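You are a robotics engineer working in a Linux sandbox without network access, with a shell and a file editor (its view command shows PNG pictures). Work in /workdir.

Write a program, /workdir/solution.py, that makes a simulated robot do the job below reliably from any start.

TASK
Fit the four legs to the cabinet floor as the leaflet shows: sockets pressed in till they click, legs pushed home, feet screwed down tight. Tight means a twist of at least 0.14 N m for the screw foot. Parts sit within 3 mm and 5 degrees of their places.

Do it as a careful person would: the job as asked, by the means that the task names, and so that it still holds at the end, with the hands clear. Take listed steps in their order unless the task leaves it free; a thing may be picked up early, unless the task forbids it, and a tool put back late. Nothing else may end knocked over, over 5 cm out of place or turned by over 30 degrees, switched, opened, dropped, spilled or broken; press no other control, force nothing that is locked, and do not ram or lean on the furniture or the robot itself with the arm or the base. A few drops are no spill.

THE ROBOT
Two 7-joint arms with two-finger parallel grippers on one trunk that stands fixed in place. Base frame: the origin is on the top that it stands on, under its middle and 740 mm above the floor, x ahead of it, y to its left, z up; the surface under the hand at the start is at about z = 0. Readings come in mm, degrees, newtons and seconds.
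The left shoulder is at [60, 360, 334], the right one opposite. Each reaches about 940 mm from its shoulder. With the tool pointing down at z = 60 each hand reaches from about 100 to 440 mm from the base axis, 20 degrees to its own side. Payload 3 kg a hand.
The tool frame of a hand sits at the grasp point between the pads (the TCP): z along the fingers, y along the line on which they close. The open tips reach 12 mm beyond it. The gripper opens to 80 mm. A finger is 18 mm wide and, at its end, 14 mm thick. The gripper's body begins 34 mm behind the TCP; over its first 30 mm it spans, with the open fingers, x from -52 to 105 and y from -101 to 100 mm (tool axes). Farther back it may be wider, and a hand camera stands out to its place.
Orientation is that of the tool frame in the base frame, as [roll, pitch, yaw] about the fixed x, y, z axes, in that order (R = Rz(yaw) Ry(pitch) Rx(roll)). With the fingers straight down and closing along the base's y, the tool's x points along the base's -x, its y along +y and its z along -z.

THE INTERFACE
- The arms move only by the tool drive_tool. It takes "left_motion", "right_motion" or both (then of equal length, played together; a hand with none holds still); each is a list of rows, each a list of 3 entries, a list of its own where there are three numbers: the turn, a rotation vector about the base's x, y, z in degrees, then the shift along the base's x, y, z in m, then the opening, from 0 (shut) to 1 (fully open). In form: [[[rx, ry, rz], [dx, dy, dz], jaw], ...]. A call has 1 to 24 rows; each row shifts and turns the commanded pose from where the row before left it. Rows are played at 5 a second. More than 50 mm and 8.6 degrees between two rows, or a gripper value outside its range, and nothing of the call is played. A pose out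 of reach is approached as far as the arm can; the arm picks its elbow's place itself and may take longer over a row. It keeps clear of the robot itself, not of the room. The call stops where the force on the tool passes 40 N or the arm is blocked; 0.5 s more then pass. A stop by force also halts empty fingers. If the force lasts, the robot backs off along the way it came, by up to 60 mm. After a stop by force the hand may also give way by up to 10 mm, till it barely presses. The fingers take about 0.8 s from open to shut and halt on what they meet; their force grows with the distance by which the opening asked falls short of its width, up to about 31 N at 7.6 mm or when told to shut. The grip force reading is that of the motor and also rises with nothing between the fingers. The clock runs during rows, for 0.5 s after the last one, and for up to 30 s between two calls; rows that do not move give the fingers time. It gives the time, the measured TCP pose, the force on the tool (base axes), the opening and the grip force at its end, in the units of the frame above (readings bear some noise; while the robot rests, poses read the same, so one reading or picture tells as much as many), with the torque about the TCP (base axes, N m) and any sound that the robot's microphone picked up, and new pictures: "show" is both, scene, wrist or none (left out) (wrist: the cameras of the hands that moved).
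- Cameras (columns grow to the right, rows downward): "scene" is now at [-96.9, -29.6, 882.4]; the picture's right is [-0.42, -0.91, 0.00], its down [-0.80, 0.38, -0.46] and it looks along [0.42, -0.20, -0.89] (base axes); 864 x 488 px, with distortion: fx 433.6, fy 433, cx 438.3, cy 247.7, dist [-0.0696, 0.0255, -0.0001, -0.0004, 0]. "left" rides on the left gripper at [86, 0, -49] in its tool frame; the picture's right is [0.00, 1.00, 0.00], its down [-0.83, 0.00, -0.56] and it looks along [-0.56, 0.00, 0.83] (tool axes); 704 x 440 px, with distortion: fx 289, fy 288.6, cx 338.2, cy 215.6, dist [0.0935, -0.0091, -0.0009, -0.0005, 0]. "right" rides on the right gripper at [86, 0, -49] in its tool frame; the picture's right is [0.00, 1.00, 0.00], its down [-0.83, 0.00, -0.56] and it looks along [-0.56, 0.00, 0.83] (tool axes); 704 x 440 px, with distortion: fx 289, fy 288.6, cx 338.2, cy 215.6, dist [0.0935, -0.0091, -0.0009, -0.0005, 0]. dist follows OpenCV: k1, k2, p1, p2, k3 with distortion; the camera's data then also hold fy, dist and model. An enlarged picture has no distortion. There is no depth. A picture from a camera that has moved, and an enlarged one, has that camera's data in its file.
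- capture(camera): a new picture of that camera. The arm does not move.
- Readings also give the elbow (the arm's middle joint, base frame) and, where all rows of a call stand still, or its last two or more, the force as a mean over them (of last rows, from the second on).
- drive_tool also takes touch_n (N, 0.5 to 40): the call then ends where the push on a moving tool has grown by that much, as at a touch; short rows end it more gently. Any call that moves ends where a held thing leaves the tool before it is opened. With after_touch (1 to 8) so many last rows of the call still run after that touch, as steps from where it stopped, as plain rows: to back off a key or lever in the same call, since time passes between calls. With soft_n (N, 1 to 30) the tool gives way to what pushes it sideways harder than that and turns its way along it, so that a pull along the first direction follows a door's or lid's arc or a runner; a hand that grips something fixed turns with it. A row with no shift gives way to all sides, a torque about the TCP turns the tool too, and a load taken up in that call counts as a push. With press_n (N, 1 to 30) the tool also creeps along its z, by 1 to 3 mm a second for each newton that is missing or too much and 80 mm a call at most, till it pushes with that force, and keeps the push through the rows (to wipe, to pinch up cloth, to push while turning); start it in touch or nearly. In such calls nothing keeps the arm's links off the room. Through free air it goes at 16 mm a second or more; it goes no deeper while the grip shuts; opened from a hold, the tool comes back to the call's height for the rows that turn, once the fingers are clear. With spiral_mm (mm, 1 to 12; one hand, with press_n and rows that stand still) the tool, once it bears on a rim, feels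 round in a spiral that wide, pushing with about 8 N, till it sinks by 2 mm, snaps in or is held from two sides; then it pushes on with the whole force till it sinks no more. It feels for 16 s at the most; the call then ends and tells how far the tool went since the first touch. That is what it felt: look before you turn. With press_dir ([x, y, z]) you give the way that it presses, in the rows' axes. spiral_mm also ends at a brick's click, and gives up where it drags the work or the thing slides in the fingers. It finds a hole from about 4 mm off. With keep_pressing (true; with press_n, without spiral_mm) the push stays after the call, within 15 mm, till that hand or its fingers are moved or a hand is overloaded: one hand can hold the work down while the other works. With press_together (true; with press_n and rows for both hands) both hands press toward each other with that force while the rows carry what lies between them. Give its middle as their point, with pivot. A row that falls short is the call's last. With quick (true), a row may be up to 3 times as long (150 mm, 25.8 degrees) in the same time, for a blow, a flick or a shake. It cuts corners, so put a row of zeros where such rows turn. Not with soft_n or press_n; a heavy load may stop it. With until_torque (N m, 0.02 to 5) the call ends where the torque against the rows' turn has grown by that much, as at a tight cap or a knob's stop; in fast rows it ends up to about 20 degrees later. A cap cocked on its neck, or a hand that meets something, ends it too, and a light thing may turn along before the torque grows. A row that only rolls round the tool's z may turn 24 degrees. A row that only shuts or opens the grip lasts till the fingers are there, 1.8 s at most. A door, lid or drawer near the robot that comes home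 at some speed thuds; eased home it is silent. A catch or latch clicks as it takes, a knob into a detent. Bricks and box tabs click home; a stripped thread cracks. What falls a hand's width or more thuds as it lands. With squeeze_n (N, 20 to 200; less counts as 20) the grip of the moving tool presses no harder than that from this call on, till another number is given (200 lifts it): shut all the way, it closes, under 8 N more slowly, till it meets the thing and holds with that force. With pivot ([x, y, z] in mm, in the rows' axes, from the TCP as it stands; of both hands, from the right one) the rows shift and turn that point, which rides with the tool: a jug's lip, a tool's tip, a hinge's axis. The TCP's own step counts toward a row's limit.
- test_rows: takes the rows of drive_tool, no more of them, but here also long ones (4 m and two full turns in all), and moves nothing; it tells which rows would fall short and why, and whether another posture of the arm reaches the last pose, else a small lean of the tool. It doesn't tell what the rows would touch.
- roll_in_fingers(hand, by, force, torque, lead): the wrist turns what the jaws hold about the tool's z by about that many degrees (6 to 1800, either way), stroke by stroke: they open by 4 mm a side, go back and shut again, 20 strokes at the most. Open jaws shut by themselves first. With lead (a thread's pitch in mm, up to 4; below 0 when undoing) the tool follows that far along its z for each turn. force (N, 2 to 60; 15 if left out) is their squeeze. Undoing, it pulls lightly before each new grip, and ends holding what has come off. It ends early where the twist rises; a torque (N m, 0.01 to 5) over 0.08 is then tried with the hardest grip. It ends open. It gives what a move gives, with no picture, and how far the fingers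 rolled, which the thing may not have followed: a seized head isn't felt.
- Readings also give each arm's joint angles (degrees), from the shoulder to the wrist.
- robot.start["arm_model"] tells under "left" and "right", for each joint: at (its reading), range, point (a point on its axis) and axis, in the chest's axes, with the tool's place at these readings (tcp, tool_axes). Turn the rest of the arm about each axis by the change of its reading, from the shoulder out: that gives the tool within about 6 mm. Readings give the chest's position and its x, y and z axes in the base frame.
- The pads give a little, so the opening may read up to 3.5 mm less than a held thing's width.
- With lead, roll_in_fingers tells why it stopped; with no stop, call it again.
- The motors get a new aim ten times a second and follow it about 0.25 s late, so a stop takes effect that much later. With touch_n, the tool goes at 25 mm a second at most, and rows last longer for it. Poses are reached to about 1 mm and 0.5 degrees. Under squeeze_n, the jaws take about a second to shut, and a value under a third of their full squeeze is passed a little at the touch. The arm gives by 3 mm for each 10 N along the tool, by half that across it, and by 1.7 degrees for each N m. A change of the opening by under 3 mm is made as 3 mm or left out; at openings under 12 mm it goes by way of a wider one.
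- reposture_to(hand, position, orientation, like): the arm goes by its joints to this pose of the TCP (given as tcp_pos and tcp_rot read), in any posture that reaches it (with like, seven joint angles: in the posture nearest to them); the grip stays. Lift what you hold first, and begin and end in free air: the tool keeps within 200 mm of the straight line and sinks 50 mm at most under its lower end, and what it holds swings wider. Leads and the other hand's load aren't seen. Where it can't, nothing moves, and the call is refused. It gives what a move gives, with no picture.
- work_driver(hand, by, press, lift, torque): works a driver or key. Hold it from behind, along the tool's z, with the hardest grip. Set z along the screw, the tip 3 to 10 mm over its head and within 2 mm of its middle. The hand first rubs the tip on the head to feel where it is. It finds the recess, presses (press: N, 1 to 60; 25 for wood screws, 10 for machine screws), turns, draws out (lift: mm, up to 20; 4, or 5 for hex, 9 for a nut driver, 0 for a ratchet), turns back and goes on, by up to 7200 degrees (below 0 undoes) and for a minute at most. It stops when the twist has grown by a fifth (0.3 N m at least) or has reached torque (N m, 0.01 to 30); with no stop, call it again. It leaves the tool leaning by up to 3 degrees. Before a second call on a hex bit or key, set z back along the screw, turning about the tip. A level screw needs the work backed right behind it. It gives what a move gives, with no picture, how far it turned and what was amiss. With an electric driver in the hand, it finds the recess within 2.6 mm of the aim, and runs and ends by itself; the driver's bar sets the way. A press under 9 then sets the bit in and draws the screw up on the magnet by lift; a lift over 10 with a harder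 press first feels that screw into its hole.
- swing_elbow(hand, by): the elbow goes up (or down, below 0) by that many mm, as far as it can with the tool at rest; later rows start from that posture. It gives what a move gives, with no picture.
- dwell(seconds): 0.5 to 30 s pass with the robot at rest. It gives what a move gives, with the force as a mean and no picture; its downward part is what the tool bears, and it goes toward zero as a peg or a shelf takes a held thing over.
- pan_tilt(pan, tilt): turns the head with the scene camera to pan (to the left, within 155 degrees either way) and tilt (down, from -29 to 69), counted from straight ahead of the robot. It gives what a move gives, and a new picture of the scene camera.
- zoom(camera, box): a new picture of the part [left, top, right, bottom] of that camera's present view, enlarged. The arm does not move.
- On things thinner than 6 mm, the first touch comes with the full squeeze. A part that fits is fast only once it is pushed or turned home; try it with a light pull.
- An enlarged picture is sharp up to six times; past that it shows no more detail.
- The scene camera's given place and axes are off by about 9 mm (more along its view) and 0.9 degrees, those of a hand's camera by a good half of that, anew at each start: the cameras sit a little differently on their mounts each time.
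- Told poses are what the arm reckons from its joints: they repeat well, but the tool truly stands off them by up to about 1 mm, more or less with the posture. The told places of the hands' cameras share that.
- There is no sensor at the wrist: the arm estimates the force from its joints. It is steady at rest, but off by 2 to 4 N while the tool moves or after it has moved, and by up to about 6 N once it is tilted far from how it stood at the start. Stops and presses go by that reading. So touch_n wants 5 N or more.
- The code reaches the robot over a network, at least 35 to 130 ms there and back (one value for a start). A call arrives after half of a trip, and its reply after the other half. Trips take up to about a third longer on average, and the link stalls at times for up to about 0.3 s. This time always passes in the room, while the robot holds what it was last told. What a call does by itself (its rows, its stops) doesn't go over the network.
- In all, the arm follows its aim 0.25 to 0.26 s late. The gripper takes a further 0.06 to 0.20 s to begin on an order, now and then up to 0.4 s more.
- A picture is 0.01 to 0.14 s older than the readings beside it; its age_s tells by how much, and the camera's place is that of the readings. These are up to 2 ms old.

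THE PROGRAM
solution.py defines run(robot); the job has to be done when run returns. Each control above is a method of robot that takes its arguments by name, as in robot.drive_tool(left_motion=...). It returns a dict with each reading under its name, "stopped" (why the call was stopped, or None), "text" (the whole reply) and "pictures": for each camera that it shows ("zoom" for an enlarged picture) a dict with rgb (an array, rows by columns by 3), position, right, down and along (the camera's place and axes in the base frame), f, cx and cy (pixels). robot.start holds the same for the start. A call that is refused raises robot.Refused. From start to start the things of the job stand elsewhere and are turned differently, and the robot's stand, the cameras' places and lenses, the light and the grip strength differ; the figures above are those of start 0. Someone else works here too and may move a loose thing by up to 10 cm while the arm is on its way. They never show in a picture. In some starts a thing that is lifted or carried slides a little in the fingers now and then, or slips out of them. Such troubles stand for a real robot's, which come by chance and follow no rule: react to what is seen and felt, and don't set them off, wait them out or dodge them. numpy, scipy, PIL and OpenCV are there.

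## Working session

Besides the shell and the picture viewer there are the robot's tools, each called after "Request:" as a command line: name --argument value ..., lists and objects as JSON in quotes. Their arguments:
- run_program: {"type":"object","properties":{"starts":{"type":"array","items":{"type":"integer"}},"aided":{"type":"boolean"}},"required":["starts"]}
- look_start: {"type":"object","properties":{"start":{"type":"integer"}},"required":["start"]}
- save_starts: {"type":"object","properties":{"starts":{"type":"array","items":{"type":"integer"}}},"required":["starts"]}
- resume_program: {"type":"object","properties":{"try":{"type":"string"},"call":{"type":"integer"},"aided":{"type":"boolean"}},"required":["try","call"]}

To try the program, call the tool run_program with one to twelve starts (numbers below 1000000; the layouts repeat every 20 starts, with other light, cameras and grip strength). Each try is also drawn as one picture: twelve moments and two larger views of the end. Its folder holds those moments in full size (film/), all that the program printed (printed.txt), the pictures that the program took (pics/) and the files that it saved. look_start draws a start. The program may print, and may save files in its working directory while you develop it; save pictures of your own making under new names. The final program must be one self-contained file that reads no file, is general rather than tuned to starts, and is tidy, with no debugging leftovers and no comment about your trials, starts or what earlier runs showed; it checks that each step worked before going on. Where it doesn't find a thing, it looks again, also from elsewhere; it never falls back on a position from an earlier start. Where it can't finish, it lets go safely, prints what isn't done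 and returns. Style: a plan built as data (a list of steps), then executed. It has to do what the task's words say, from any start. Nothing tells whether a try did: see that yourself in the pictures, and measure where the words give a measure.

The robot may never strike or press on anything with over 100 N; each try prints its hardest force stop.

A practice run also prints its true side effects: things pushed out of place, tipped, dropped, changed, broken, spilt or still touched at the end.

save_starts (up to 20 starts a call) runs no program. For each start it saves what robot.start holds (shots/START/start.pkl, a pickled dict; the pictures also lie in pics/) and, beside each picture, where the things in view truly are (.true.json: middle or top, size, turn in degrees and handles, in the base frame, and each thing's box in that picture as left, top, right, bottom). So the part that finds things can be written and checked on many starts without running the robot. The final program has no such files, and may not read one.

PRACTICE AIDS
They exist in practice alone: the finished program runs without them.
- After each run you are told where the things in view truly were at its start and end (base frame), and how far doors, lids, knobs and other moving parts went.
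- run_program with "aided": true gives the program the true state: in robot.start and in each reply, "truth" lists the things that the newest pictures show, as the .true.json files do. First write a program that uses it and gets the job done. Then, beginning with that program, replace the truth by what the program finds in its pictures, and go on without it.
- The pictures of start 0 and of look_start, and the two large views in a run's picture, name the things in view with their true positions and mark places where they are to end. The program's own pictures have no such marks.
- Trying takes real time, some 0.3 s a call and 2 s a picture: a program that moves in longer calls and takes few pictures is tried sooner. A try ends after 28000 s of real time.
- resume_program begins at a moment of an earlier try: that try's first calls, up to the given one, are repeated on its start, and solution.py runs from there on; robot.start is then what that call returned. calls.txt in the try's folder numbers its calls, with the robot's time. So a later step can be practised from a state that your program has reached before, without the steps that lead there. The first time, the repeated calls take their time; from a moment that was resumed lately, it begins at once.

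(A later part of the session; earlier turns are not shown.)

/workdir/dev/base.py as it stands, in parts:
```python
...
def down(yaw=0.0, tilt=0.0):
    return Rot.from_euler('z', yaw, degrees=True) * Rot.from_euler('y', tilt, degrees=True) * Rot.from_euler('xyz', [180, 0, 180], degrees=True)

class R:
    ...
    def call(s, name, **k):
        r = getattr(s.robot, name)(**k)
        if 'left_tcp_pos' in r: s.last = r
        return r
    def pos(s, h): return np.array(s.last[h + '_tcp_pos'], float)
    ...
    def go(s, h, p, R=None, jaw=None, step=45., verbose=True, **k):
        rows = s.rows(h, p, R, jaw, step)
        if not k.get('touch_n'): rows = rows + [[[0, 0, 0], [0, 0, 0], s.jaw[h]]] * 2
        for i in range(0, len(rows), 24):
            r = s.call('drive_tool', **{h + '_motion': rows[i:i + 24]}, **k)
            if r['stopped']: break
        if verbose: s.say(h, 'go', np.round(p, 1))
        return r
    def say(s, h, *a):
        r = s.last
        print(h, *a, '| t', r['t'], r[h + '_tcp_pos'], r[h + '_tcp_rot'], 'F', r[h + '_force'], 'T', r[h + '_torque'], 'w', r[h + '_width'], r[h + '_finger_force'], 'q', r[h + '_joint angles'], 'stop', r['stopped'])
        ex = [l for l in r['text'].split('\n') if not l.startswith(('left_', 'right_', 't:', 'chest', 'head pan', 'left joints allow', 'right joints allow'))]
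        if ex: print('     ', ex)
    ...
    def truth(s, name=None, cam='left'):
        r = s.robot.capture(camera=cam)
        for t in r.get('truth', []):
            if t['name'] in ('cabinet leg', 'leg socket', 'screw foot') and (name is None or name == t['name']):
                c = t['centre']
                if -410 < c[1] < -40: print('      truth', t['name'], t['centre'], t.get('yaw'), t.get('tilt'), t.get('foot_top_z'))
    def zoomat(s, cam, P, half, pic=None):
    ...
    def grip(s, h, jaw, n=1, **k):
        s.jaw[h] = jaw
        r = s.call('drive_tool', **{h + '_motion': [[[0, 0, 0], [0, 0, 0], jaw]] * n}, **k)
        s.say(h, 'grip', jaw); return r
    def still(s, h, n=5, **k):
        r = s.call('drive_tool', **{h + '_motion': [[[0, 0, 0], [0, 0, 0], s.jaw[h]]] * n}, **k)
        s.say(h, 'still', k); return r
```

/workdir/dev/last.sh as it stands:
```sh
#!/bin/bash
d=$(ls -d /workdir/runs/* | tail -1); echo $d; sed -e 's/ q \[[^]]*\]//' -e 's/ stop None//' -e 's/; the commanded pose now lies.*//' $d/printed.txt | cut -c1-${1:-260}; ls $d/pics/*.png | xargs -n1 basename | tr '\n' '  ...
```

```bash
/workdir/dev/last.sh 600 | grep -v "leg socket"
```

```text
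/workdir/runs/008_start0
left grip 0.72 | t 101.5 [251.1, -96.2, 136.5] [180.0, 0.2, 150.3] F [-0.5, -0.1, 1.5] T [0.06, -0.04, 0.06] w 57.6 0.0
left go [251.  -96.  136.5] | t 103.5 [251.0, -96.5, 136.5] [180.0, -0.2, -170.1] F [0.2, -1.2, 0.2] T [0.05, -0.05, 0.11] w 57.6 0.1
left grip 0 | t 104.9 [251.0, -96.5, 136.5] [180.0, -0.2, -170.1] F [0.2, -1.1, 0.3] T [0.04, -0.05, 0.1] w 45.0 31.3
left still {'press_n': 20} | t 106.1 [251.4, -97.1, 136.2] [179.9, -0.2, -170.1] F [-1.9, 3.4, 20.1] T [0.25, -0.12, 0.09] w 45.0 31.3
left turn 0 0 | t 107.7 [251.9, -97.2, 135.8] [179.9, -0.2, 129.9] F [-1.7, 2.2, 18.6] T [0.26, -0.05, 0.0] w 45.0 30.9
left turn 0 1 | t 109.4 [251.4, -98.2, 135.3] [-179.9, 0.1, 69.8] F [-1.3, 2.3, 20.7] T [0.2, 0.18, -0.05] w 45.0 31.0
left turn 0 2 | t 111.1 [251.4, -97.5, 134.8] [-179.9, -0.1, 9.9] F [-0.8, 1.9, 21.3] T [0.47, 0.2, -0.03] w 45.0 30.8
left turn 0 3 | t 112.8 [252.2, -98.1, 134.6] [-179.9, -0.5, -50.0] F [-0.3, 0.8, 19.4] T [0.01, -0.15, 0.04] w 45.0 30.9
      truth cabinet leg [251.0, -97.0, 74.0] -94.0 0 [36.0, 112.0]
      truth screw foot [251.0, -97.0, 121.0] 30.0 0 [105.0, 138.0]
left grip 0.72 | t 114.7 [252.1, -98.0, 134.9] [-179.8, -0.5, -50.0] F [-0.9, 0.1, -0.2] T [-0.07, -0.13, 0.02] w 58.0 0.1
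left go [251.  -96.  134.9] | t 122.6 [251.1, -95.6, 134.9] [179.8, 0.2, -170.4] F [-0.2, -0.6, -0.9] T [0.03, 0.02, 0.02] w 58.0 0.0
left grip 0 | t 124.0 [251.1, -95.6, 134.9] [179.8, 0.2, -170.4] F [-0.3, -0.7, -0.7] T [0.04, 0.02, 0.01] w 44.6 30.8
left still {'press_n': 20} | t 125.2 [251.2, -97.6, 133.9] [179.7, 0.3, -170.3] F [-0.6, 3.2, 20.3] T [0.28, 0.04, 0.11] w 44.6 30.6
left turn 1 0 | t 126.9 [252.0, -97.7, 133.4] [179.8, 0.5, 129.9] F [-0.3, 2.2, 20.2] T [0.07, -0.22, 0.04] w 44.6 30.9
left turn 1 1 | t 128.6 [251.6, -98.0, 133.0] [179.9, 0.5, 69.8] F [-3.5, 1.8, 20.3] T [0.26, 0.08, -0.01] w 44.6 30.4
left turn 1 2 | t 130.2 [251.7, -97.8, 132.6] [-180.0, 0.3, 9.6] F [-0.8, 3.6, 21.1] T [0.3, 0.24, 0.06] w 44.6 30.5
left turn 1 3 | t 131.9 [252.1, -98.1, 132.2] [179.8, -0.1, -50.0] F [-0.6, 2.1, 19.3] T [0.22, -0.08, 0.08] w 44.6 30.4
      truth cabinet leg [251.0, -97.0, 74.0] -97.0 0 [36.0, 112.0]
      truth screw foot [251.0, -98.0, 120.0] 151.0 0 [104.0, 136.0]
left grip 0.72 | t 133.8 [252.1, -97.9, 132.5] [179.8, -0.1, -50.0] F [0.5, 0.0, 0.2] T [0.1, 0.08, 0.02] w 57.6 0.0
left go [251.  -96.  132.5] | t 142.1 [251.1, -95.9, 133.1] [-180.0, 0.1, -170.0] F [-1.5, -0.2, -0.2] T [0.08, -0.08, -0.13] w 57.6 0.0
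left grip 0 | t 143.5 [251.1, -96.0, 133.1] [179.9, 0.1, -170.0] F [-1.4, -0.1, -0.1] T [0.09, -0.08, -0.16] w 44.6 31.5
left still {'press_n': 20} | t 144.7 [251.6, -97.6, 132.1] [179.9, 0.1, -170.0] F [-2.6, 4.5, 19.2] T [0.25, 0.08, 0.0] w 44.6 30.4
left turn 2 0 | t 146.3 [251.8, -97.7, 131.7] [180.0, 0.4, 129.8] F [-0.5, 1.9, 17.6] T [0.19, -0.2, 0.02] w 44.6 30.5
left turn 2 1 | t 148.0 [251.7, -98.1, 131.3] [-180.0, 0.2, 69.8] F [-2.8, 1.6, 20.2] T [-0.03, 0.19, -0.1] w 44.6 31.0
left turn 2 2 | t 149.7 [252.0, -97.7, 131.0] [-179.9, 0.2, 9.8] F [-1.5, 2.3, 20.9] T [0.41, 0.3, 0.02] w 44.6 30.1
left turn 2 3 | t 151.4 [252.1, -98.1, 130.7] [-180.0, -0.6, -50.2] F [-1.7, -0.9, 18.8] T [0.3, -0.01, 0.09] w 44.6 31.3
      truth cabinet leg [251.0, -97.0, 74.0] -102.0 0 [37.0, 112.0]
      truth screw foot [251.0, -97.0, 119.0] -89.0 0 [103.0, 135.0]
left grip 0.72 | t 153.3 [252.0, -98.0, 131.0] [179.9, -0.5, -50.2] F [-0.3, -0.1, 0.6] T [0.04, -0.09, 0.09] w 57.6 0.1
left go [251. -96. 131.] | t 161.6 [250.9, -95.7, 132.1] [-179.6, 0.1, -170.0] F [-0.5, -0.6, -0.4] T [0.21, -0.09, 0.04] w 57.6 0.1
left grip 0 | t 163.0 [250.9, -95.7, 132.0] [-179.7, 0.1, -170.0] F [-0.5, -0.6, -0.3] T [0.21, -0.08, 0.03] w 45.0 31.3
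left still {'press_n': 20} | t 164.2 [251.4, -97.2, 131.1] [-179.8, 0.2, -170.0] F [-1.1, 3.0, 19.1] T [0.31, 0.19, 0.07] w 45.0 30.4
left turn 3 0 | t 165.9 [251.7, -97.6, 130.7] [-180.0, 0.3, 130.2] F [-1.1, 1.4, 19.6] T [0.32, -0.11, 0.04] w 45.0 30.7
left turn 3 1 | t 167.6 [251.5, -97.8, 130.4] [-180.0, 0.4, 70.0] F [-0.8, 1.4, 19.7] T [0.28, 0.01, 0.05] w 45.0 30.3
left turn 3 2 | t 169.2 [251.9, -97.5, 130.1] [-179.9, 0.1, 10.0] F [-2.0, 1.4, 19.2] T [0.11, 0.02, 0.05] w 45.0 30.9
left turn 3 3 | t 170.9 [252.0, -98.0, 129.7] [-179.8, -0.4, -49.7] F [-0.7, 0.8, 19.5] T [0.15, -0.15, 0.1] w 45.0 30.6
      truth cabinet leg [251.0, -97.0, 74.0] -105.0 0 [36.0, 112.0]
      truth screw foot [251.0, -97.0, 117.0] 31.0 0 [101.0, 134.0]
left grip 0.72 | t 172.8 [251.8, -97.9, 130.0] [-179.8, -0.4, -49.7] F [-0.8, -0.4, -0.5] T [0.13, -0.06, 0.06] w 58.0 0.1
left go [251. -96. 130.] | t 180.8 [250.8, -95.6, 129.6] [-179.9, -0.1, -169.8] F [0.5, -0.7, -0.4] T [0.12, 0.06, 0.0] w 58.0 0.2
left grip 0 | t 182.4 [250.8, -95.6, 129.6] [-179.9, -0.1, -169.8] F [0.5, -0.7, -0.2] T [0.13, 0.07, -0.01] w 44.6 30.6
left still {'press_n': 20} | t 183.6 [251.8, -97.4, 128.7] [180.0, -0.2, -169.9] F [-2.6, 4.1, 19.7] T [0.31, 0.19, 0.09] w 44.6 30.7
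left turn 4 0 | t 185.2 [251.9, -97.6, 128.3] [179.9, 0.4, 130.2] F [-0.4, 2.7, 19.0] T [0.08, 0.02, -0.02] w 44.6 30.9
left turn 4 1 | t 186.9 [251.7, -98.1, 127.8] [-180.0, 0.0, 70.3] F [-2.0, 1.0, 19.5] T [0.17, 0.27, 0.07] w 44.6 30.9
left turn 4 2 | t 188.6 [251.9, -97.7, 127.4] [180.0, 0.0, 10.4] F [-1.3, 1.1, 19.9] T [0.25, 0.09, -0.03] w 44.6 30.9
left turn 4 3 | t 190.2 [252.1, -98.3, 127.4] [180.0, -0.4, -49.9] F [-0.7, -0.1, 17.7] T [0.08, -0.05, 0.06] w 44.6 30.6
      truth cabinet leg [252.0, -97.0, 74.0] -109.0 0 [37.0, 112.0]
      truth screw foot [251.0, -97.0, 116.0] 151.0 0 [100.0, 132.0]
left grip 0.72 | t 192.2 [252.3, -98.2, 127.7] [180.0, -0.4, -49.9] F [-1.0, -0.2, -0.2] T [0.02, 0.0, 0.05] w 57.6 0.0
left go [251.  -96.  127.7] | t 200.3 [251.4, -96.4, 127.8] [180.0, 0.2, -169.8] F [-0.4, -0.7, 0.2] T [0.16, 0.03, -0.15] w 57.6 0.0
left grip 0 | t 201.8 [251.4, -96.4, 127.8] [180.0, 0.2, -169.8] F [-0.3, -0.6, 0.3] T [0.16, 0.05, -0.15] w 44.6 30.8
left still {'press_n': 20} | t 202.9 [251.8, -97.8, 126.9] [180.0, 0.3, -169.8] F [-2.8, 2.7, 19.9] T [0.43, 0.03, -0.13] w 44.6 30.7
left turn 5 0 | t 204.6 [252.1, -98.2, 126.5] [179.8, 0.2, 130.2] F [0.0, 2.9, 22.2] T [0.15, -0.11, 0.13] w 44.6 30.6
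left turn 5 1 | t 206.3 [251.6, -98.3, 126.2] [179.8, 0.2, 70.2] F [-1.1, 1.3, 18.8] T [0.14, 0.25, 0.17] w 44.6 30.4
left turn 5 2 | t 208.0 [251.7, -98.0, 125.9] [-179.9, 0.1, 10.1] F [-1.6, 1.9, 19.6] T [0.24, 0.14, 0.03] w 44.6 30.6
left turn 5 3 | t 209.6 [252.0, -98.4, 125.6] [180.0, -0.4, -49.9] F [-0.1, 1.3, 20.4] T [0.0, 0.04, 0.14] w 44.6 30.3
      truth cabinet leg [251.0, -97.0, 74.0] -114.0 0 [36.0, 112.0]
      truth screw foot [251.0, -98.0, 115.0] -89.0 0 [99.0, 131.0]
left grip 0.72 | t 211.6 [251.9, -98.5, 126.0] [180.0, -0.4, -49.9] F [-1.1, -0.2, 0.0] T [0.11, -0.06, 0.08] w 57.6 0.1
left go [251. -96. 126.] | t 219.7 [251.1, -95.9, 125.4] [-179.7, 0.0, -170.1] F [-0.1, -0.3, 0.1] T [0.11, -0.07, -0.08] w 57.6 0.0
left grip 0 | t 221.3 [251.0, -95.8, 125.7] [-179.7, -0.1, -170.1] F [-0.2, -0.2, -0.3] T [0.02, -0.01, -0.09] w 45.0 31.1
left still {'press_n': 20} | t 222.5 [251.8, -97.3, 124.5] [-179.9, 0.0, -170.1] F [-1.7, 3.8, 18.1] T [0.27, 0.1, -0.01] w 45.0 30.7
left turn 6 0 | t 224.2 [252.2, -98.2, 124.2] [179.7, 0.3, 130.2] F [-1.1, 2.9, 22.5] T [0.23, 0.0, -0.07] w 45.0 30.6
left turn 6 1 | t 225.8 [252.3, -98.6, 124.0] [-179.9, 0.2, 70.1] F [-1.7, 2.2, 19.7] T [0.16, 0.0, 0.01] w 45.0 31.1
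left turn 6 2 | t 227.5 [251.7, -98.3, 123.7] [179.9, 0.0, 10.2] F [-1.0, 1.8, 18.1] T [0.02, 0.1, 0.05] w 45.0 30.7
left turn 6 3 | t 229.2 [251.7, -98.3, 123.5] [179.9, -0.3, -49.9] F [-0.8, 1.1, 18.8] T [0.07, -0.17, -0.04] w 45.0 30.6
      truth cabinet leg [251.0, -98.0, 74.0] -117.0 0 [36.0, 112.0]
      truth screw foot [251.0, -98.0, 114.0] 31.0 0 [97.0, 130.0]
left grip 0.72 | t 231.1 [251.4, -98.3, 123.8] [-180.0, -0.3, -49.9] F [-0.4, 0.4, 0.5] T [-0.03, 0.0, 0.02] w 58.0 0.1
left go [251.  -96.  123.8] | t 239.0 [251.1, -96.6, 123.1] [-179.9, 0.1, -170.2] F [-0.8, 0.1, -0.3] T [0.02, 0.0, -0.09] w 58.0 0.2
left grip 0 | t 240.7 [251.1, -96.6, 123.2] [-179.9, 0.1, -170.3] F [-1.1, 0.0, -0.2] T [0.01, -0.01, -0.06] w 44.6 31.0
left still {'press_n': 20} | t 241.9 [251.6, -97.6, 122.5] [179.7, 0.1, -170.3] F [-1.8, 3.2, 19.0] T [0.36, 0.19, -0.04] w 44.6 30.8
left turn 7 0 | t 243.5 [252.2, -97.5, 122.4] [179.7, 0.2, 129.7] F [-1.1, 4.7, 21.9] T [0.26, -0.12, 0.07] w 44.6 30.3
left turn 7 1 | t 245.2 [252.2, -98.6, 122.1] [179.7, 0.1, 69.6] F [-1.1, 4.2, 21.8] T [0.19, -0.07, -0.03] w 44.6 30.3
left turn 7 2 | t 246.9 [251.8, -98.7, 121.8] [179.7, 0.1, 9.7] F [-1.8, 1.5, 21.6] T [0.25, 0.13, 0.11] w 44.6 30.9
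left turn 7 3 | t 248.6 [251.3, -98.4, 121.5] [179.8, -0.2, -50.2] F [-1.2, 0.4, 21.5] T [0.22, 0.06, -0.01] w 44.6 30.4
      truth cabinet leg [251.0, -98.0, 74.0] -122.0 1 [36.0, 112.0]
      truth screw foot [251.0, -98.0, 112.0] 151.0 1 [96.0, 129.0]
left grip 0.72 | t 250.6 [251.1, -98.4, 121.9] [179.9, -0.1, -50.1] F [0.1, -0.1, -0.7] T [0.13, 0.03, -0.07] w 57.6 0.0
left go [251.  -96.  121.9] | t 258.9 [251.2, -96.5, 122.1] [-179.8, 0.1, -169.8] F [-0.8, 0.2, -0.8] T [0.03, -0.18, 0.08] w 57.6 0.1
left grip 0 | t 260.6 [251.3, -96.6, 122.2] [-179.8, 0.1, -169.8] F [-0.8, 0.2, -0.7] T [0.01, -0.17, 0.09] w 44.6 30.8
left still {'press_n': 20} | t 261.7 [251.5, -97.6, 121.5] [179.9, 0.2, -169.8] F [-2.1, 2.8, 21.1] T [0.44, 0.05, 0.03] w 44.6 30.5
left turn 8 0 | t 263.4 [251.9, -98.0, 121.2] [179.7, 0.5, 130.4] F [-2.1, 2.9, 19.2] T [0.12, -0.07, 0.04] w 44.6 30.7
left turn 8 1 | t 265.1 [251.7, -98.3, 121.0] [179.7, 0.5, 70.0] F [-1.7, 1.6, 20.2] T [0.19, 0.04, 0.1] w 44.6 30.7
left turn 8 2 | t 266.8 [251.6, -98.3, 120.8] [179.8, 0.2, 10.2] F [-2.2, 1.3, 19.3] T [0.14, 0.0, 0.03] w 44.6 30.0
left turn 8 3 | t 268.4 [251.4, -98.7, 120.5] [-179.9, 0.0, -50.0] F [-0.6, 2.1, 20.5] T [0.19, 0.06, -0.01] w 44.6 30.4
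      truth cabinet leg [251.0, -98.0, 74.0] -126.0 1 [36.0, 112.0]
      truth screw foot [251.0, -98.0, 111.0] -89.0 1 [95.0, 127.0]
081_scene.png 092_left.png 104_left.png 116_left.png 128_left.png 140_left.png 151_left.png 163_left.png 174_left.png 186_left.png 
```

```bash
cd /workdir; tail -3 runs/008_start0/calls.txt; cat > dev/e4.py <<'EOF'
def run(robot):
    s = R(robot); h = 'left'; s.jaw[h] = 0
    H = np.array([251, -97, 0.])
    Z = [[0, 0, 0], [0, 0, 0], 0]
    for k, f in enumerate([20, 20, 20, 10, 20, 30]):
        s.grip(h, 0.72)
        z = s.pos(h)[2]
        s.call('drive_tool', left_motion=[[[0, 0, 24], [0, 0, 0], 0.72]] * 10)
        s.say(h, 'back')
        s.go(h, H + [0, 0, max(z, 120)], down(10))
        s.grip(h, 0)
        s.still(h, n=2, press_n=f)
        T = []
        for i in range(12):
            r = s.call('drive_tool', left_motion=[[[0, 0, -20], [0, 0, 0], 0]], press_n=f)
            T.append(r['left_torque'][2])
            print(k, f, i, r['t'], r['left_tcp_pos'], r['left_tcp_rot'], r['left_force'], r['left_torque'], r['stopped'], r.get('heard'))
        print('mean', k, f, np.mean(T), np.std(T))
        s.truth()
EOF
cat dev/base.py dev/e4.py > solution.py
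```

```text
151 266.8 s drive_tool
152 268.4 s drive_tool
153 268.5 s capture
```

Request:
resume_program --try "runs/008_start0" --call 152 --aided true

```text
start 0: the program ran to its end; ended at 376 s after 108 calls; force stops 0; side effects: legs foot2 is still touched; picture: runs/009_start0/film.png
truly, at the start (base frame, mm): cabinet leg middle [426.0, 124.0, 62.0], turned -90.0 degrees; cabinet leg middle [426.0, 29.0, 62.0], turned -90.0 degrees; cabinet leg middle [426.0, -481.0, 62.0], turned -90.0 degrees; cabinet leg middle [426.0, -576.0, 62.0], turned -90.0 degrees; leg socket middle [216.0, 124.0, 44.0], turned -90.0 degrees; screw foot middle [321.0, 124.0, 35.0], turned -90.0 degrees; leg socket middle [216.0, 29.0, 44.0], turned -90.0 degrees; screw foot middle [321.0, 29.0, 35.0], turned -90.0 degrees; screw foot middle [321.0, -481.0, 35.0], turned -90.0 degrees; leg socket middle [216.0, -576.0, 44.0], turned -90.0 degrees; screw foot middle [321.0, -576.0, 35.0], turned -90.0 degrees; carton leaflet middle [626.0, -55.0, 133.0], turned 90.0 degrees; legs leaflet middle [589.0, -570.0, 133.0], turned -90.0 degrees; cabinet floor middle [321.0, -226.0, 22.0], turned -90.0 degrees; legs kit board middle [321.0, -226.0, 18.0], turned -90.0 degrees
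truly, at the end (base frame, mm): cabinet leg middle [251.0, -98.0, 74.0], turned -95.0 degrees; cabinet leg middle [426.0, -481.0, 62.0], turned -90.0 degrees; cabinet leg middle [426.0, -576.0, 62.0], turned -90.0 degrees; leg socket middle [216.0, 124.0, 44.0], turned -90.0 degrees; screw foot middle [321.0, 124.0, 35.0], turned -90.0 degrees; leg socket middle [252.0, -97.0, 38.0], turned -97.0 degrees; screw foot middle [251.0, -98.0, 111.0], turned -87.0 degrees; screw foot middle [321.0, -481.0, 35.0], turned -90.0 degrees; screw foot middle [321.0, -576.0, 35.0], turned -90.0 degrees; cabinet floor middle [322.0, -227.0, 22.0], turned -90.0 degrees; legs kit board middle [321.0, -226.0, 18.0], turned -90.0 degrees; carton leaflet middle [626.0, -55.0, 133.0], turned 90.0 degrees; legs leaflet middle [589.0, -570.0, 133.0], turned -90.0 degrees
 leg socket [251.0, -97.0, 38.0] -95.0 0 [20.0, 57.0]
      truth screw foot [251.0, -98.0, 111.0] 152.0 1 [94.0, 127.0]
left grip 0.72 | t 360.0 [251.3, -98.5, 120.0] [-179.8, 0.0, -50.5] F [-0.8, -1.2, -0.8] T [0.19, -0.07, 0.0] w 57.6 0.1 q [6.8, 25.7, 57.5, 135.9, -38.6, 36.1, -136.0] stop None
left back | t 362.5 [251.3, -97.0, 111.5] [-180.0, 0.0, -170.1] F [0.2, 0.3, 0.4] T [0.01, -0.05, 0.02] w 57.6 0.1 q [50.2, 14.6, 16.1, 138.3, -8.5, 28.0, 83.2] stop None
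left go [251. -97. 120.] | t 363.7 [251.0, -97.2, 120.2] [179.9, 0.0, -170.7] F [-0.6, -0.7, -1.2] T [0.1, 0.0, -0.13] w 57.6 0.0 q [49.8, 13.4, 16.6, 138.3, -7.8, 29.1, 82.2] stop None
left grip 0 | t 365.4 [251.0, -97.1, 120.2] [179.9, 0.0, -170.7] F [-0.6, -0.7, -1.0] T [0.11, 0.0, -0.12] w 45.0 30.8 q [49.8, 13.4, 16.6, 138.3, -7.8, 29.1, 82.2] stop None
left still {'press_n': 30} | t 366.4 [251.5, -98.1, 119.1] [179.9, 0.1, -170.7] F [-3.0, 4.7, 24.8] T [0.24, -0.01, -0.05] w 45.0 31.5 q [50.0, 13.7, 16.5, 138.1, -8.1, 29.2, 82.5] stop None
5 30 0 367.2 [251.0, -98.6, 118.9] [179.8, 0.5, 169.7] [-0.6, 5.9, 27.5] [0.4, 0.14, 0.01] None None
5 30 1 368.0 [251.9, -99.1, 118.8] [179.9, 0.3, 149.7] [-0.7, 7.3, 32.1] [0.09, 0.0, 0.21] None None
5 30 2 368.9 [251.7, -99.1, 118.8] [179.8, 0.5, 129.6] [-1.9, 1.9, 27.3] [0.25, -0.13, 0.05] None None
5 30 3 369.7 [251.5, -99.5, 118.7] [179.9, 0.5, 109.8] [-0.7, 1.5, 31.2] [0.22, 0.16, 0.09] None None
5 30 4 370.6 [251.7, -99.5, 118.5] [179.8, 0.5, 89.7] [-3.0, 2.3, 29.8] [0.21, 0.05, 0.04] None None
5 30 5 371.4 [251.6, -99.6, 118.4] [179.9, 0.3, 69.7] [-2.3, 2.5, 29.6] [0.11, 0.25, 0.07] None None
5 30 6 372.2 [251.6, -99.5, 118.2] [179.8, 0.5, 49.6] [-1.4, 3.1, 31.3] [0.14, 0.21, 0.03] None None
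5 30 7 372.9 [251.2, -99.7, 118.1] [179.7, -0.1, 29.6] [-1.9, 3.5, 29.4] [0.27, 0.17, 0.04] None None
5 30 8 373.8 [251.7, -99.5, 117.9] [179.6, 0.1, 9.6] [-1.0, 2.4, 28.7] [0.28, -0.07, 0.03] None None
5 30 9 374.6 [252.0, -99.8, 117.7] [179.8, -0.2, -10.4] [0.3, 2.2, 31.4] [0.43, -0.03, 0.05] None None
5 30 10 375.4 [251.6, -100.0, 117.7] [-180.0, -0.5, -30.4] [-0.5, 2.9, 33.3] [0.27, -0.07, 0.14] None None
5 30 11 376.3 [251.8, -99.6, 117.6] [179.6, -0.4, -50.4] [-0.3, 0.3, 29.6] [0.19, 0.04, 0.11] None None
mean 5 30 0.07250000000000001 0.054638966559285025
      truth cabinet leg [251.0, -98.0, 74.0] -95.0 1 [36.0, 112.0]
      truth leg socket [252.0, -97.0, 38.0] -97.0 0 [20.0, 57.0]
      truth screw foot [251.0, -98.0, 111.0] -87.0 1 [94.0, 127.0]
```

```bash
/workdir/dev/last.sh 600 | grep -v "leg socket"
```

```text
/workdir/runs/009_start0
left grip 0.72 | t 270.3 [251.5, -98.3, 120.9] [180.0, 0.1, -50.0] F [-0.1, -0.1, 1.1] T [0.01, 0.03, -0.03] w 57.6 0.0
left back | t 272.8 [251.0, -97.0, 113.0] [-180.0, 0.2, -169.7] F [-0.1, -0.1, -0.3] T [0.02, -0.02, -0.01] w 57.6 0.0
left go [251.  -97.  120.9] | t 274.0 [251.3, -97.0, 120.6] [180.0, 0.2, -170.2] F [0.0, -1.0, -1.9] T [0.15, -0.06, -0.08] w 57.6 0.0
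left grip 0 | t 275.4 [251.3, -97.1, 120.7] [180.0, 0.2, -170.2] F [-0.2, -0.7, -1.6] T [0.14, -0.08, -0.09] w 45.0 31.0
left still {'press_n': 20} | t 276.4 [251.5, -97.5, 120.2] [179.8, 0.2, -170.2] F [-3.2, 3.9, 20.3] T [0.31, -0.06, -0.08] w 45.0 30.5
0 20 0 277.2 [252.0, -97.2, 120.0] [179.9, 0.1, 170.1] [-1.7, 4.8, 21.1] [0.27, 0.1, 0.07] None None
0 20 1 278.1 [252.3, -98.0, 120.4] [179.6, 0.0, 150.0] [-0.1, 4.9, 20.8] [0.46, 0.01, 0.07] None None
0 20 2 279.0 [252.2, -97.8, 120.4] [179.7, 0.2, 130.0] [-0.4, 1.7, 19.5] [0.12, -0.1, -0.03] None None
0 20 3 280.0 [252.1, -98.1, 120.4] [179.6, 0.2, 110.0] [-0.7, 2.6, 21.4] [0.16, -0.16, 0.01] None None
0 20 4 280.8 [252.1, -98.3, 120.4] [179.6, 0.1, 89.8] [-0.1, 2.4, 18.3] [0.09, -0.11, 0.05] None None
0 20 5 281.6 [252.2, -98.4, 120.4] [179.8, 0.2, 70.0] [-0.8, 1.1, 22.4] [0.16, -0.1, -0.03] None None
0 20 6 282.4 [252.0, -98.8, 120.0] [179.7, 0.0, 49.9] [0.2, 1.5, 19.3] [0.04, 0.08, 0.09] None None
0 20 7 283.2 [252.3, -98.6, 120.0] [179.8, 0.3, 29.8] [-1.7, 2.1, 20.2] [0.17, 0.05, 0.11] None None
0 20 8 284.0 [252.5, -98.5, 120.0] [179.7, 0.0, 10.0] [-0.8, 1.6, 21.7] [0.1, -0.12, -0.06] None None
0 20 9 284.8 [252.1, -98.9, 120.0] [179.9, -0.1, -10.0] [-1.1, 2.8, 21.5] [0.01, 0.13, 0.11] None None
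0 20 10 285.7 [251.8, -98.5, 120.1] [179.7, -0.3, -30.0] [-1.4, 1.1, 18.5] [0.18, 0.01, 0.04] None None
0 20 11 286.5 [251.9, -98.8, 120.1] [179.7, -0.2, -50.0] [-0.1, 1.1, 21.2] [0.17, 0.19, 0.06] None None
mean 0 20 0.04083333333333334 0.0542307313450798
      truth cabinet leg [252.0, -98.0, 74.0] 15.0 1 [36.0, 112.0]
      truth screw foot [251.0, -98.0, 111.0] 31.0 1 [95.0, 127.0]
left grip 0.72 | t 288.4 [251.7, -98.8, 120.5] [179.7, -0.2, -50.0] F [-0.7, -0.7, 0.3] T [0.15, -0.13, 0.02] w 58.0 0.0
left back | t 290.9 [251.1, -96.5, 112.3] [-179.9, -0.2, -169.7] F [0.1, 0.0, -0.1] T [0.16, 0.16, -0.1] w 58.0 0.1
left go [251.  -97.  120.5] | t 292.1 [251.4, -97.0, 120.6] [179.9, 0.2, -170.3] F [0.5, 0.5, -1.0] T [0.11, 0.08, -0.09] w 58.0 0.1
left grip 0 | t 293.7 [251.1, -97.0, 120.7] [179.9, 0.2, -170.3] F [0.3, 0.1, -0.7] T [0.15, -0.03, -0.03] w 44.3 30.7
left still {'press_n': 20} | t 294.7 [251.6, -97.9, 120.1] [179.5, 0.2, -170.3] F [-1.3, 5.3, 20.3] T [0.38, 0.09, -0.05] w 44.3 30.9
1 20 0 295.6 [251.9, -97.4, 120.1] [179.8, 0.1, 169.6] [-1.7, 4.0, 19.7] [0.45, -0.1, 0.05] None None
1 20 1 296.4 [252.0, -97.7, 120.1] [179.7, 0.1, 149.8] [-1.4, 4.0, 19.9] [0.31, 0.06, 0.06] None None
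1 20 2 297.2 [252.3, -97.7, 120.1] [179.7, 0.4, 129.7] [-1.1, 2.5, 19.5] [0.46, -0.08, -0.03] None None
1 20 3 298.1 [251.5, -98.2, 120.2] [179.5, 0.4, 109.6] [0.2, 3.3, 19.5] [0.02, -0.07, 0.06] None None
1 20 4 298.9 [251.8, -98.6, 120.3] [179.7, 0.1, 89.9] [-0.4, 3.0, 19.2] [0.1, -0.11, -0.01] None None
1 20 5 299.6 [251.8, -98.8, 120.6] [179.7, -0.1, 69.8] [0.2, 2.2, 19.8] [0.25, -0.07, 0.14] None None
1 20 6 300.5 [251.5, -98.8, 120.6] [179.7, 0.0, 49.6] [-0.5, 2.8, 19.3] [0.3, -0.19, 0.08] None None
1 20 7 301.3 [251.6, -98.8, 120.6] [179.9, 0.1, 29.8] [-1.9, 5.3, 24.5] [0.21, 0.19, 0.1] None None
1 20 8 302.1 [251.6, -98.6, 120.7] [-180.0, 0.2, 9.8] [-0.7, 3.1, 18.6] [0.33, 0.4, 0.14] None None
1 20 9 302.9 [251.6, -98.7, 120.7] [-179.9, 0.2, -10.3] [-1.8, 3.8, 22.8] [0.17, 0.11, 0.0] None None
1 20 10 303.7 [251.6, -98.4, 120.7] [-180.0, 0.2, -30.2] [-0.3, 1.6, 19.5] [0.33, 0.17, 0.05] None None
1 20 11 304.5 [251.3, -98.6, 120.7] [-179.8, 0.2, -50.1] [-0.7, 1.4, 18.9] [0.45, -0.1, 0.05] None None
mean 1 20 0.057500000000000016 0.05133630943753814
      truth cabinet leg [251.0, -98.0, 74.0] 138.0 1 [36.0, 112.0]
      truth screw foot [251.0, -98.0, 111.0] 152.0 1 [94.0, 127.0]
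left grip 0.72 | t 306.5 [251.3, -98.5, 121.1] [-179.9, 0.2, -50.1] F [-0.1, 0.2, 0.2] T [0.19, -0.16, 0.01] w 57.2 0.1
left back | t 309.0 [251.6, -96.5, 113.8] [-179.9, 0.1, -170.0] F [-0.2, -0.6, 0.0] T [0.08, 0.03, 0.08] w 57.2 0.0
left go [251.  -97.  121.1] | t 310.2 [250.8, -97.3, 120.3] [180.0, 0.1, -170.6] F [0.5, 0.5, -0.9] T [0.03, 0.08, 0.04] w 57.2 0.0
left grip 0 | t 311.9 [250.8, -97.3, 120.3] [180.0, 0.1, -170.6] F [0.4, 0.3, -0.8] T [0.06, 0.09, 0.03] w 45.0 30.6
left still {'press_n': 20} | t 312.8 [250.7, -98.0, 119.8] [179.8, 0.2, -170.5] F [-0.8, 4.4, 18.0] T [0.38, 0.1, 0.04] w 45.0 30.7
2 20 0 313.6 [250.8, -97.9, 119.8] [179.6, 0.4, 169.9] [-0.3, 4.6, 21.8] [0.81, -0.1, 0.16] None None
2 20 1 314.4 [251.1, -97.8, 119.8] [179.5, 0.3, 149.6] [-1.1, 3.9, 19.7] [0.29, 0.01, 0.14] None None
2 20 2 315.2 [251.7, -98.3, 119.7] [179.4, 0.1, 129.9] [-1.0, 4.5, 19.7] [0.34, -0.11, -0.02] None None
2 20 3 316.0 [251.6, -98.6, 119.8] [179.4, 0.0, 109.8] [0.5, 3.3, 18.7] [0.29, -0.21, 0.03] None None
2 20 4 316.9 [251.8, -98.8, 119.8] [179.5, 0.0, 89.6] [0.3, 2.3, 21.4] [0.33, 0.07, 0.0] None None
2 20 5 317.8 [251.6, -99.1, 119.9] [179.6, 0.1, 69.8] [0.1, 3.2, 21.2] [0.13, -0.08, 0.01] None None
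2 20 6 318.6 [251.8, -99.0, 119.9] [179.8, 0.4, 49.7] [-1.7, 3.3, 19.9] [0.24, 0.17, -0.08] None None
2 20 7 319.4 [251.3, -99.4, 119.9] [179.9, 0.0, 29.9] [-1.0, 4.4, 23.8] [0.3, 0.23, 0.0] None None
2 20 8 320.2 [251.2, -99.2, 120.0] [-180.0, 0.0, 9.7] [-0.7, 4.3, 22.1] [0.34, 0.06, 0.03] None None
2 20 9 321.0 [251.3, -99.1, 120.0] [-179.9, 0.0, -10.0] [-0.1, 1.8, 19.3] [0.2, 0.17, 0.02] None None
2 20 10 321.8 [251.3, -99.2, 120.0] [-179.9, 0.0, -30.1] [0.1, 2.2, 21.5] [0.28, 0.02, -0.02] None None
2 20 11 322.6 [251.4, -99.6, 119.8] [-180.0, 0.1, -50.1] [1.0, 2.5, 21.1] [0.21, -0.04, 0.11] None None
mean 2 20 0.03166666666666667 0.06755656066503749
      truth cabinet leg [251.0, -98.0, 74.0] -101.0 1 [36.0, 112.0]
      truth screw foot [250.0, -98.0, 111.0] -88.0 1 [94.0, 127.0]
left grip 0.72 | t 324.4 [251.5, -99.5, 120.3] [-180.0, 0.2, -50.2] F [-0.2, -0.2, -0.7] T [0.04, -0.04, 0.06] w 58.0 0.0
left back | t 327.0 [250.6, -97.0, 112.2] [179.7, -0.1, -169.9] F [0.1, -0.2, -0.2] T [0.08, 0.09, 0.12] w 58.0 0.0
left go [251.  -97.  120.3] | t 328.1 [250.6, -96.9, 120.1] [-180.0, 0.3, -170.4] F [0.5, -1.1, -1.5] T [0.17, 0.02, -0.04] w 58.0 0.1
left grip 0 | t 329.6 [250.6, -96.9, 120.1] [179.9, 0.3, -170.4] F [0.4, -1.1, -1.3] T [0.18, 0.02, -0.06] w 45.0 30.9
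left still {'press_n': 10} | t 330.6 [250.7, -97.8, 119.5] [179.7, 0.3, -170.4] F [-0.9, 3.0, 13.6] T [0.32, 0.14, 0.01] w 45.0 31.0
3 10 0 331.4 [251.2, -97.6, 119.6] [179.7, -0.1, 169.8] [-1.1, 3.9, 11.8] [0.34, -0.1, -0.07] None None
3 10 1 332.2 [251.2, -97.3, 119.6] [179.7, 0.2, 149.5] [-0.4, 1.9, 9.6] [0.27, -0.04, 0.02] None None
3 10 2 333.1 [251.8, -97.1, 119.6] [179.9, 0.2, 129.5] [-0.8, 3.3, 10.9] [0.24, -0.23, 0.1] None None
3 10 3 333.9 [251.6, -97.4, 119.6] [179.8, 0.1, 109.7] [1.4, 2.6, 9.3] [0.17, -0.2, 0.05] None None
3 10 4 334.8 [252.1, -97.6, 119.6] [180.0, 0.2, 89.8] [1.4, 2.2, 10.7] [0.18, -0.18, 0.04] None None
3 10 5 335.6 [251.9, -98.0, 119.7] [179.9, 0.0, 69.6] [3.1, 2.4, 10.0] [-0.05, 0.03, -0.04] None None
3 10 6 336.4 [251.8, -98.1, 119.8] [179.7, 0.0, 49.7] [1.8, -0.2, 9.3] [0.0, -0.07, 0.0] None None
3 10 7 337.3 [252.0, -98.4, 119.7] [180.0, 0.1, 29.5] [1.1, 0.4, 12.7] [0.03, -0.15, 0.04] None None
3 10 8 338.1 [251.7, -98.4, 119.8] [179.9, 0.0, 9.6] [0.5, -0.1, 9.6] [0.02, 0.08, -0.07] None None
3 10 9 338.9 [251.5, -98.3, 119.8] [179.8, 0.1, -10.6] [1.6, -1.2, 10.2] [0.13, 0.2, 0.06] None None
3 10 10 339.7 [251.5, -98.9, 119.9] [-179.9, 0.2, -30.5] [0.2, 1.2, 13.0] [0.12, -0.04, 0.15] None None
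3 10 11 340.5 [251.0, -98.2, 120.1] [-180.0, -0.2, -50.5] [-0.1, -0.7, 12.0] [0.23, 0.03, 0.11] None None
mean 3 10 0.0325 0.06647367900154165
      truth cabinet leg [251.0, -97.0, 74.0] 19.0 1 [36.0, 112.0]
      truth screw foot [250.0, -97.0, 111.0] 32.0 1 [94.0, 128.0]
left grip 0.72 | t 342.0 [251.0, -98.3, 120.3] [-180.0, -0.1, -50.4] F [0.8, 0.3, 0.4] T [0.09, 0.1, 0.03] w 57.2 0.1
left back | t 344.6 [250.7, -97.5, 115.7] [-179.8, 0.2, -169.9] F [-0.5, 0.1, 0.2] T [0.2, -0.09, 0.08] w 57.2 0.1
left go [251.  -97.  120.3] | t 345.8 [251.4, -97.0, 119.9] [179.9, -0.2, -170.8] F [-0.1, -0.4, -0.5] T [0.13, 0.0, 0.06] w 57.2 0.0
left grip 0 | t 347.2 [251.4, -96.9, 119.9] [179.9, -0.2, -170.8] F [-0.1, -0.5, -0.4] T [0.13, 0.0, 0.08] w 44.6 31.3
left still {'press_n': 20} | t 348.2 [251.7, -98.0, 119.4] [179.7, -0.2, -170.8] F [-3.6, 3.4, 19.4] T [0.52, 0.0, 0.07] w 44.6 31.2
4 20 0 349.0 [252.0, -97.8, 119.3] [179.8, -0.3, 169.4] [-2.8, 3.9, 20.6] [0.38, -0.1, 0.0] None None
4 20 1 349.8 [252.4, -97.8, 119.4] [179.8, -0.1, 149.5] [-1.5, 4.7, 20.7] [0.22, -0.15, 0.01] None None
4 20 2 350.6 [252.5, -98.3, 119.4] [179.7, -0.1, 129.6] [-1.6, 3.1, 21.7] [0.2, -0.06, 0.03] None None
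4 20 3 351.5 [251.8, -98.4, 119.5] [179.5, 0.1, 109.6] [-0.2, 1.7, 18.4] [0.13, -0.02, -0.07] None None
4 20 4 352.4 [252.0, -98.8, 119.4] [179.6, 0.0, 89.2] [-1.0, 1.5, 21.2] [0.21, -0.05, 0.06] None None
4 20 5 353.2 [251.6, -98.5, 119.5] [179.5, 0.2, 69.3] [-1.4, 1.5, 22.7] [0.21, 0.06, 0.07] None None
4 20 6 354.0 [251.6, -98.3, 119.5] [179.6, 0.2, 49.6] [-0.8, -0.1, 20.2] [0.31, 0.03, -0.05] None None
4 20 7 354.9 [251.7, -98.4, 119.5] [179.8, 0.2, 29.5] [-2.4, 2.0, 21.9] [0.21, 0.19, 0.1] None None
4 20 8 355.6 [251.5, -98.3, 119.6] [179.8, 0.1, 9.6] [-2.4, 1.9, 19.4] [0.21, 0.17, 0.07] None None
4 20 9 356.4 [251.6, -98.0, 119.6] [179.8, 0.1, -10.6] [-1.5, 0.5, 19.8] [0.26, 0.11, -0.03] None None
4 20 10 357.2 [251.3, -98.3, 119.6] [-180.0, 0.0, -30.4] [-0.3, 2.5, 19.1] [0.15, 0.04, 0.13] None None
4 20 11 358.0 [251.4, -98.3, 119.5] [-179.9, -0.2, -50.5] [-1.0, 1.0, 21.9] [0.29, 0.05, 0.12] None None
mean 4 20 0.03666666666666667 0.06315765107165472
      truth cabinet leg [251.0, -98.0, 74.0] 139.0 1 [36.0, 112.0]
      truth screw foot [251.0, -98.0, 111.0] 152.0 1 [94.0, 127.0]
left grip 0.72 | t 360.0 [251.3, -98.5, 120.0] [-179.8, 0.0, -50.5] F [-0.8, -1.2, -0.8] T [0.19, -0.07, 0.0] w 57.6 0.1
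left back | t 362.5 [251.3, -97.0, 111.5] [-180.0, 0.0, -170.1] F [0.2, 0.3, 0.4] T [0.01, -0.05, 0.02] w 57.6 0.1
left go [251. -97. 120.] | t 363.7 [251.0, -97.2, 120.2] [179.9, 0.0, -170.7] F [-0.6, -0.7, -1.2] T [0.1, 0.0, -0.13] w 57.6 0.0
left grip 0 | t 365.4 [251.0, -97.1, 120.2] [179.9, 0.0, -170.7] F [-0.6, -0.7, -1.0] T [0.11, 0.0, -0.12] w 45.0 30.8
left still {'press_n': 30} | t 366.4 [251.5, -98.1, 119.1] [179.9, 0.1, -170.7] F [-3.0, 4.7, 24.8] T [0.24, -0.01, -0.05] w 45.0 31.5
5 30 0 367.2 [251.0, -98.6, 118.9] [179.8, 0.5, 169.7] [-0.6, 5.9, 27.5] [0.4, 0.14, 0.01] None None
5 30 1 368.0 [251.9, -99.1, 118.8] [179.9, 0.3, 149.7] [-0.7, 7.3, 32.1] [0.09, 0.0, 0.21] None None
5 30 2 368.9 [251.7, -99.1, 118.8] [179.8, 0.5, 129.6] [-1.9, 1.9, 27.3] [0.25, -0.13, 0.05] None None
5 30 3 369.7 [251.5, -99.5, 118.7] [179.9, 0.5, 109.8] [-0.7, 1.5, 31.2] [0.22, 0.16, 0.09] None None
5 30 4 370.6 [251.7, -99.5, 118.5] [179.8, 0.5, 89.7] [-3.0, 2.3, 29.8] [0.21, 0.05, 0.04] None None
5 30 5 371.4 [251.6, -99.6, 118.4] [179.9, 0.3, 69.7] [-2.3, 2.5, 29.6] [0.11, 0.25, 0.07] None None
5 30 6 372.2 [251.6, -99.5, 118.2] [179.8, 0.5, 49.6] [-1.4, 3.1, 31.3] [0.14, 0.21, 0.03] None None
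5 30 7 372.9 [251.2, -99.7, 118.1] [179.7, -0.1, 29.6] [-1.9, 3.5, 29.4] [0.27, 0.17, 0.04] None None
5 30 8 373.8 [251.7, -99.5, 117.9] [179.6, 0.1, 9.6] [-1.0, 2.4, 28.7] [0.28, -0.07, 0.03] None None
5 30 9 374.6 [252.0, -99.8, 117.7] [179.8, -0.2, -10.4] [0.3, 2.2, 31.4] [0.43, -0.03, 0.05] None None
5 30 10 375.4 [251.6, -100.0, 117.7] [-180.0, -0.5, -30.4] [-0.5, 2.9, 33.3] [0.27, -0.07, 0.14] None None
5 30 11 376.3 [251.8, -99.6, 117.6] [179.6, -0.4, -50.4] [-0.3, 0.3, 29.6] [0.19, 0.04, 0.11] None None
mean 5 30 0.07250000000000001 0.054638966559285025
      truth cabinet leg [251.0, -98.0, 74.0] -95.0 1 [36.0, 112.0]
      truth screw foot [251.0, -98.0, 111.0] -87.0 1 [94.0, 127.0]
205_left.png 224_left.png 243_left.png 262_left.png 281_left.png 300_left.png 
```

```bash
cd /workdir; cat > dev/e5.py <<'EOF'
def run(robot):
    s = R(robot)
    s.go('left', [430, -60, 330], down())
    s.go('right', [330, -530, 330], down())
    s.go('right', [380, -480, 330], down(90, -50))
    for yaw in (0, -90, -180):
        s.go('left', [380, -150, 230], down(yaw))
        s.zoomat('right', [380, -150, 300], 230)
    r = robot.test_rows(left_motion=[[[0, 0, 0], [0, -0.05, 0], 1]] * 8)
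    print(r)
EOF
cat dev/base.py dev/e5.py > solution.py
```

```text
(no output)
```

Request:
run_program --starts '[0]'

```text
start 0: the program ran to its end; ended at 15 s after 13 calls; force stops 0; side effects: none; picture: runs/010_start0/film.png
truly, at the start (base frame, mm): cabinet leg middle [426.0, 124.0, 62.0], turned -90.0 degrees; cabinet leg middle [426.0, 29.0, 62.0], turned -90.0 degrees; cabinet leg middle [426.0, -481.0, 62.0], turned -90.0 degrees; cabinet leg middle [426.0, -576.0, 62.0], turned -90.0 degrees; leg socket middle [216.0, 124.0, 44.0], turned -90.0 degrees; screw foot middle [321.0, 124.0, 35.0], turned -90.0 degrees; leg socket middle [216.0, 29.0, 44.0], turned -90.0 degrees; screw foot middle [321.0, 29.0, 35.0], turned -90.0 degrees; screw foot middle [321.0, -481.0, 35.0], turned -90.0 degrees; leg socket middle [216.0, -576.0, 44.0], turned -90.0 degrees; screw foot middle [321.0, -576.0, 35.0], turned -90.0 degrees; carton leaflet middle [626.0, -55.0, 133.0], turned 90.0 degrees; legs leaflet middle [589.0, -570.0, 133.0], turned -90.0 degrees; cabinet floor middle [321.0, -226.0, 22.0], turned -90.0 degrees; legs kit board middle [321.0, -226.0, 18.0], turned -90.0 degrees
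truly, at the end (base frame, mm): cabinet leg middle [426.0, 124.0, 62.0], turned -90.0 degrees; cabinet leg middle [426.0, 29.0, 62.0], turned -90.0 degrees; cabinet leg middle [426.0, -481.0, 62.0], turned -90.0 degrees; cabinet leg middle [426.0, -576.0, 62.0], turned -90.0 degrees; leg socket middle [216.0, 124.0, 44.0], turned -90.0 degrees; screw foot middle [321.0, 124.0, 35.0], turned -90.0 degrees; leg socket middle [216.0, 29.0, 44.0], turned -90.0 degrees; screw foot middle [321.0, 29.0, 35.0], turned -90.0 degrees; leg socket middle [216.0, -481.0, 44.0], turned -90.0 degrees; screw foot middle [321.0, -481.0, 35.0], turned -90.0 degrees; screw foot middle [321.0, -576.0, 35.0], turned -90.0 degrees; cabinet floor middle [321.0, -226.0, 22.0], turned -90.0 degrees; legs kit board middle [321.0, -226.0, 18.0], turned -90.0 degrees; carton leaflet middle [626.0, -55.0, 133.0], turned 90.0 degrees; legs leaflet middle [589.0, -570.0, 133.0], turned -90.0 degrees
left go [430 -60 330] | t 1.6 [430.0, -59.9, 330.0] [-180.0, 0.0, -179.9] F [-0.8, -0.7, -1.1] T [0.17, -0.01, 0.07] w 79.9 0.1 q [43.8, 2.2, 4.9, 116.1, -0.2, 61.7, 48.8] stop None
right go [ 330 -530  330] | t 2.9 [329.4, -530.2, 329.9] [179.9, 0.0, -180.0] F [0.9, -1.3, 3.7] T [-0.02, 0.24, -0.12] w 79.9 0.1 q [-31.1, -42.4, -1.1, 157.1, -0.8, 65.3, -31.7] stop None
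right go [ 380 -480  330] | t 6.5 [380.8, -479.6, 330.2] [-179.9, 49.9, -90.0] F [0.6, -2.3, 3.8] T [-0.09, 0.05, 0.14] w 79.9 0.0 q [9.4, -25.7, -47.0, 142.0, 23.3, 84.7, -128.1] stop None
left go [ 380 -150  230] | t 8.2 [380.0, -150.4, 230.1] [-180.0, 0.0, -179.9] F [0.2, 0.8, 0.7] T [0.06, 0.19, -0.03] w 79.9 0.1 q [49.3, 15.8, 9.0, 113.6, -3.1, 50.8, 60.1] stop None
left go [ 380 -150  230] | t 11.7 [379.7, -150.3, 230.3] [-180.0, -0.1, 89.6] F [-0.1, -0.1, 0.7] T [0.07, 0.04, 0.06] w 79.9 0.1 q [38.7, 16.6, 20.4, 113.5, -7.4, 51.2, -27.5] stop None
left go [ 380 -150  230] | t 15.2 [380.2, -150.6, 230.6] [-180.0, 0.1, 0.0] F [0.1, 0.9, -1.0] T [-0.05, 0.07, -0.05] w 79.9 0.1 q [29.4, 18.0, 30.3, 113.2, -11.4, 51.7, -114.5] stop None
{'stopped': None, 'text': 'left hand would fall short: row 5, 6, 7, 8 (row 5: the arm is stretched; short by 27.0 mm and 0.0 degrees; no clear posture reaches the last pose from here)', 'left hand would fall short': 'row 5, 6, 7, 8 (row 5: the arm is stretched; short by 27.0 mm and 0.0 degrees; no clear posture reaches the last pose from here)', 'pictures': {}}
```

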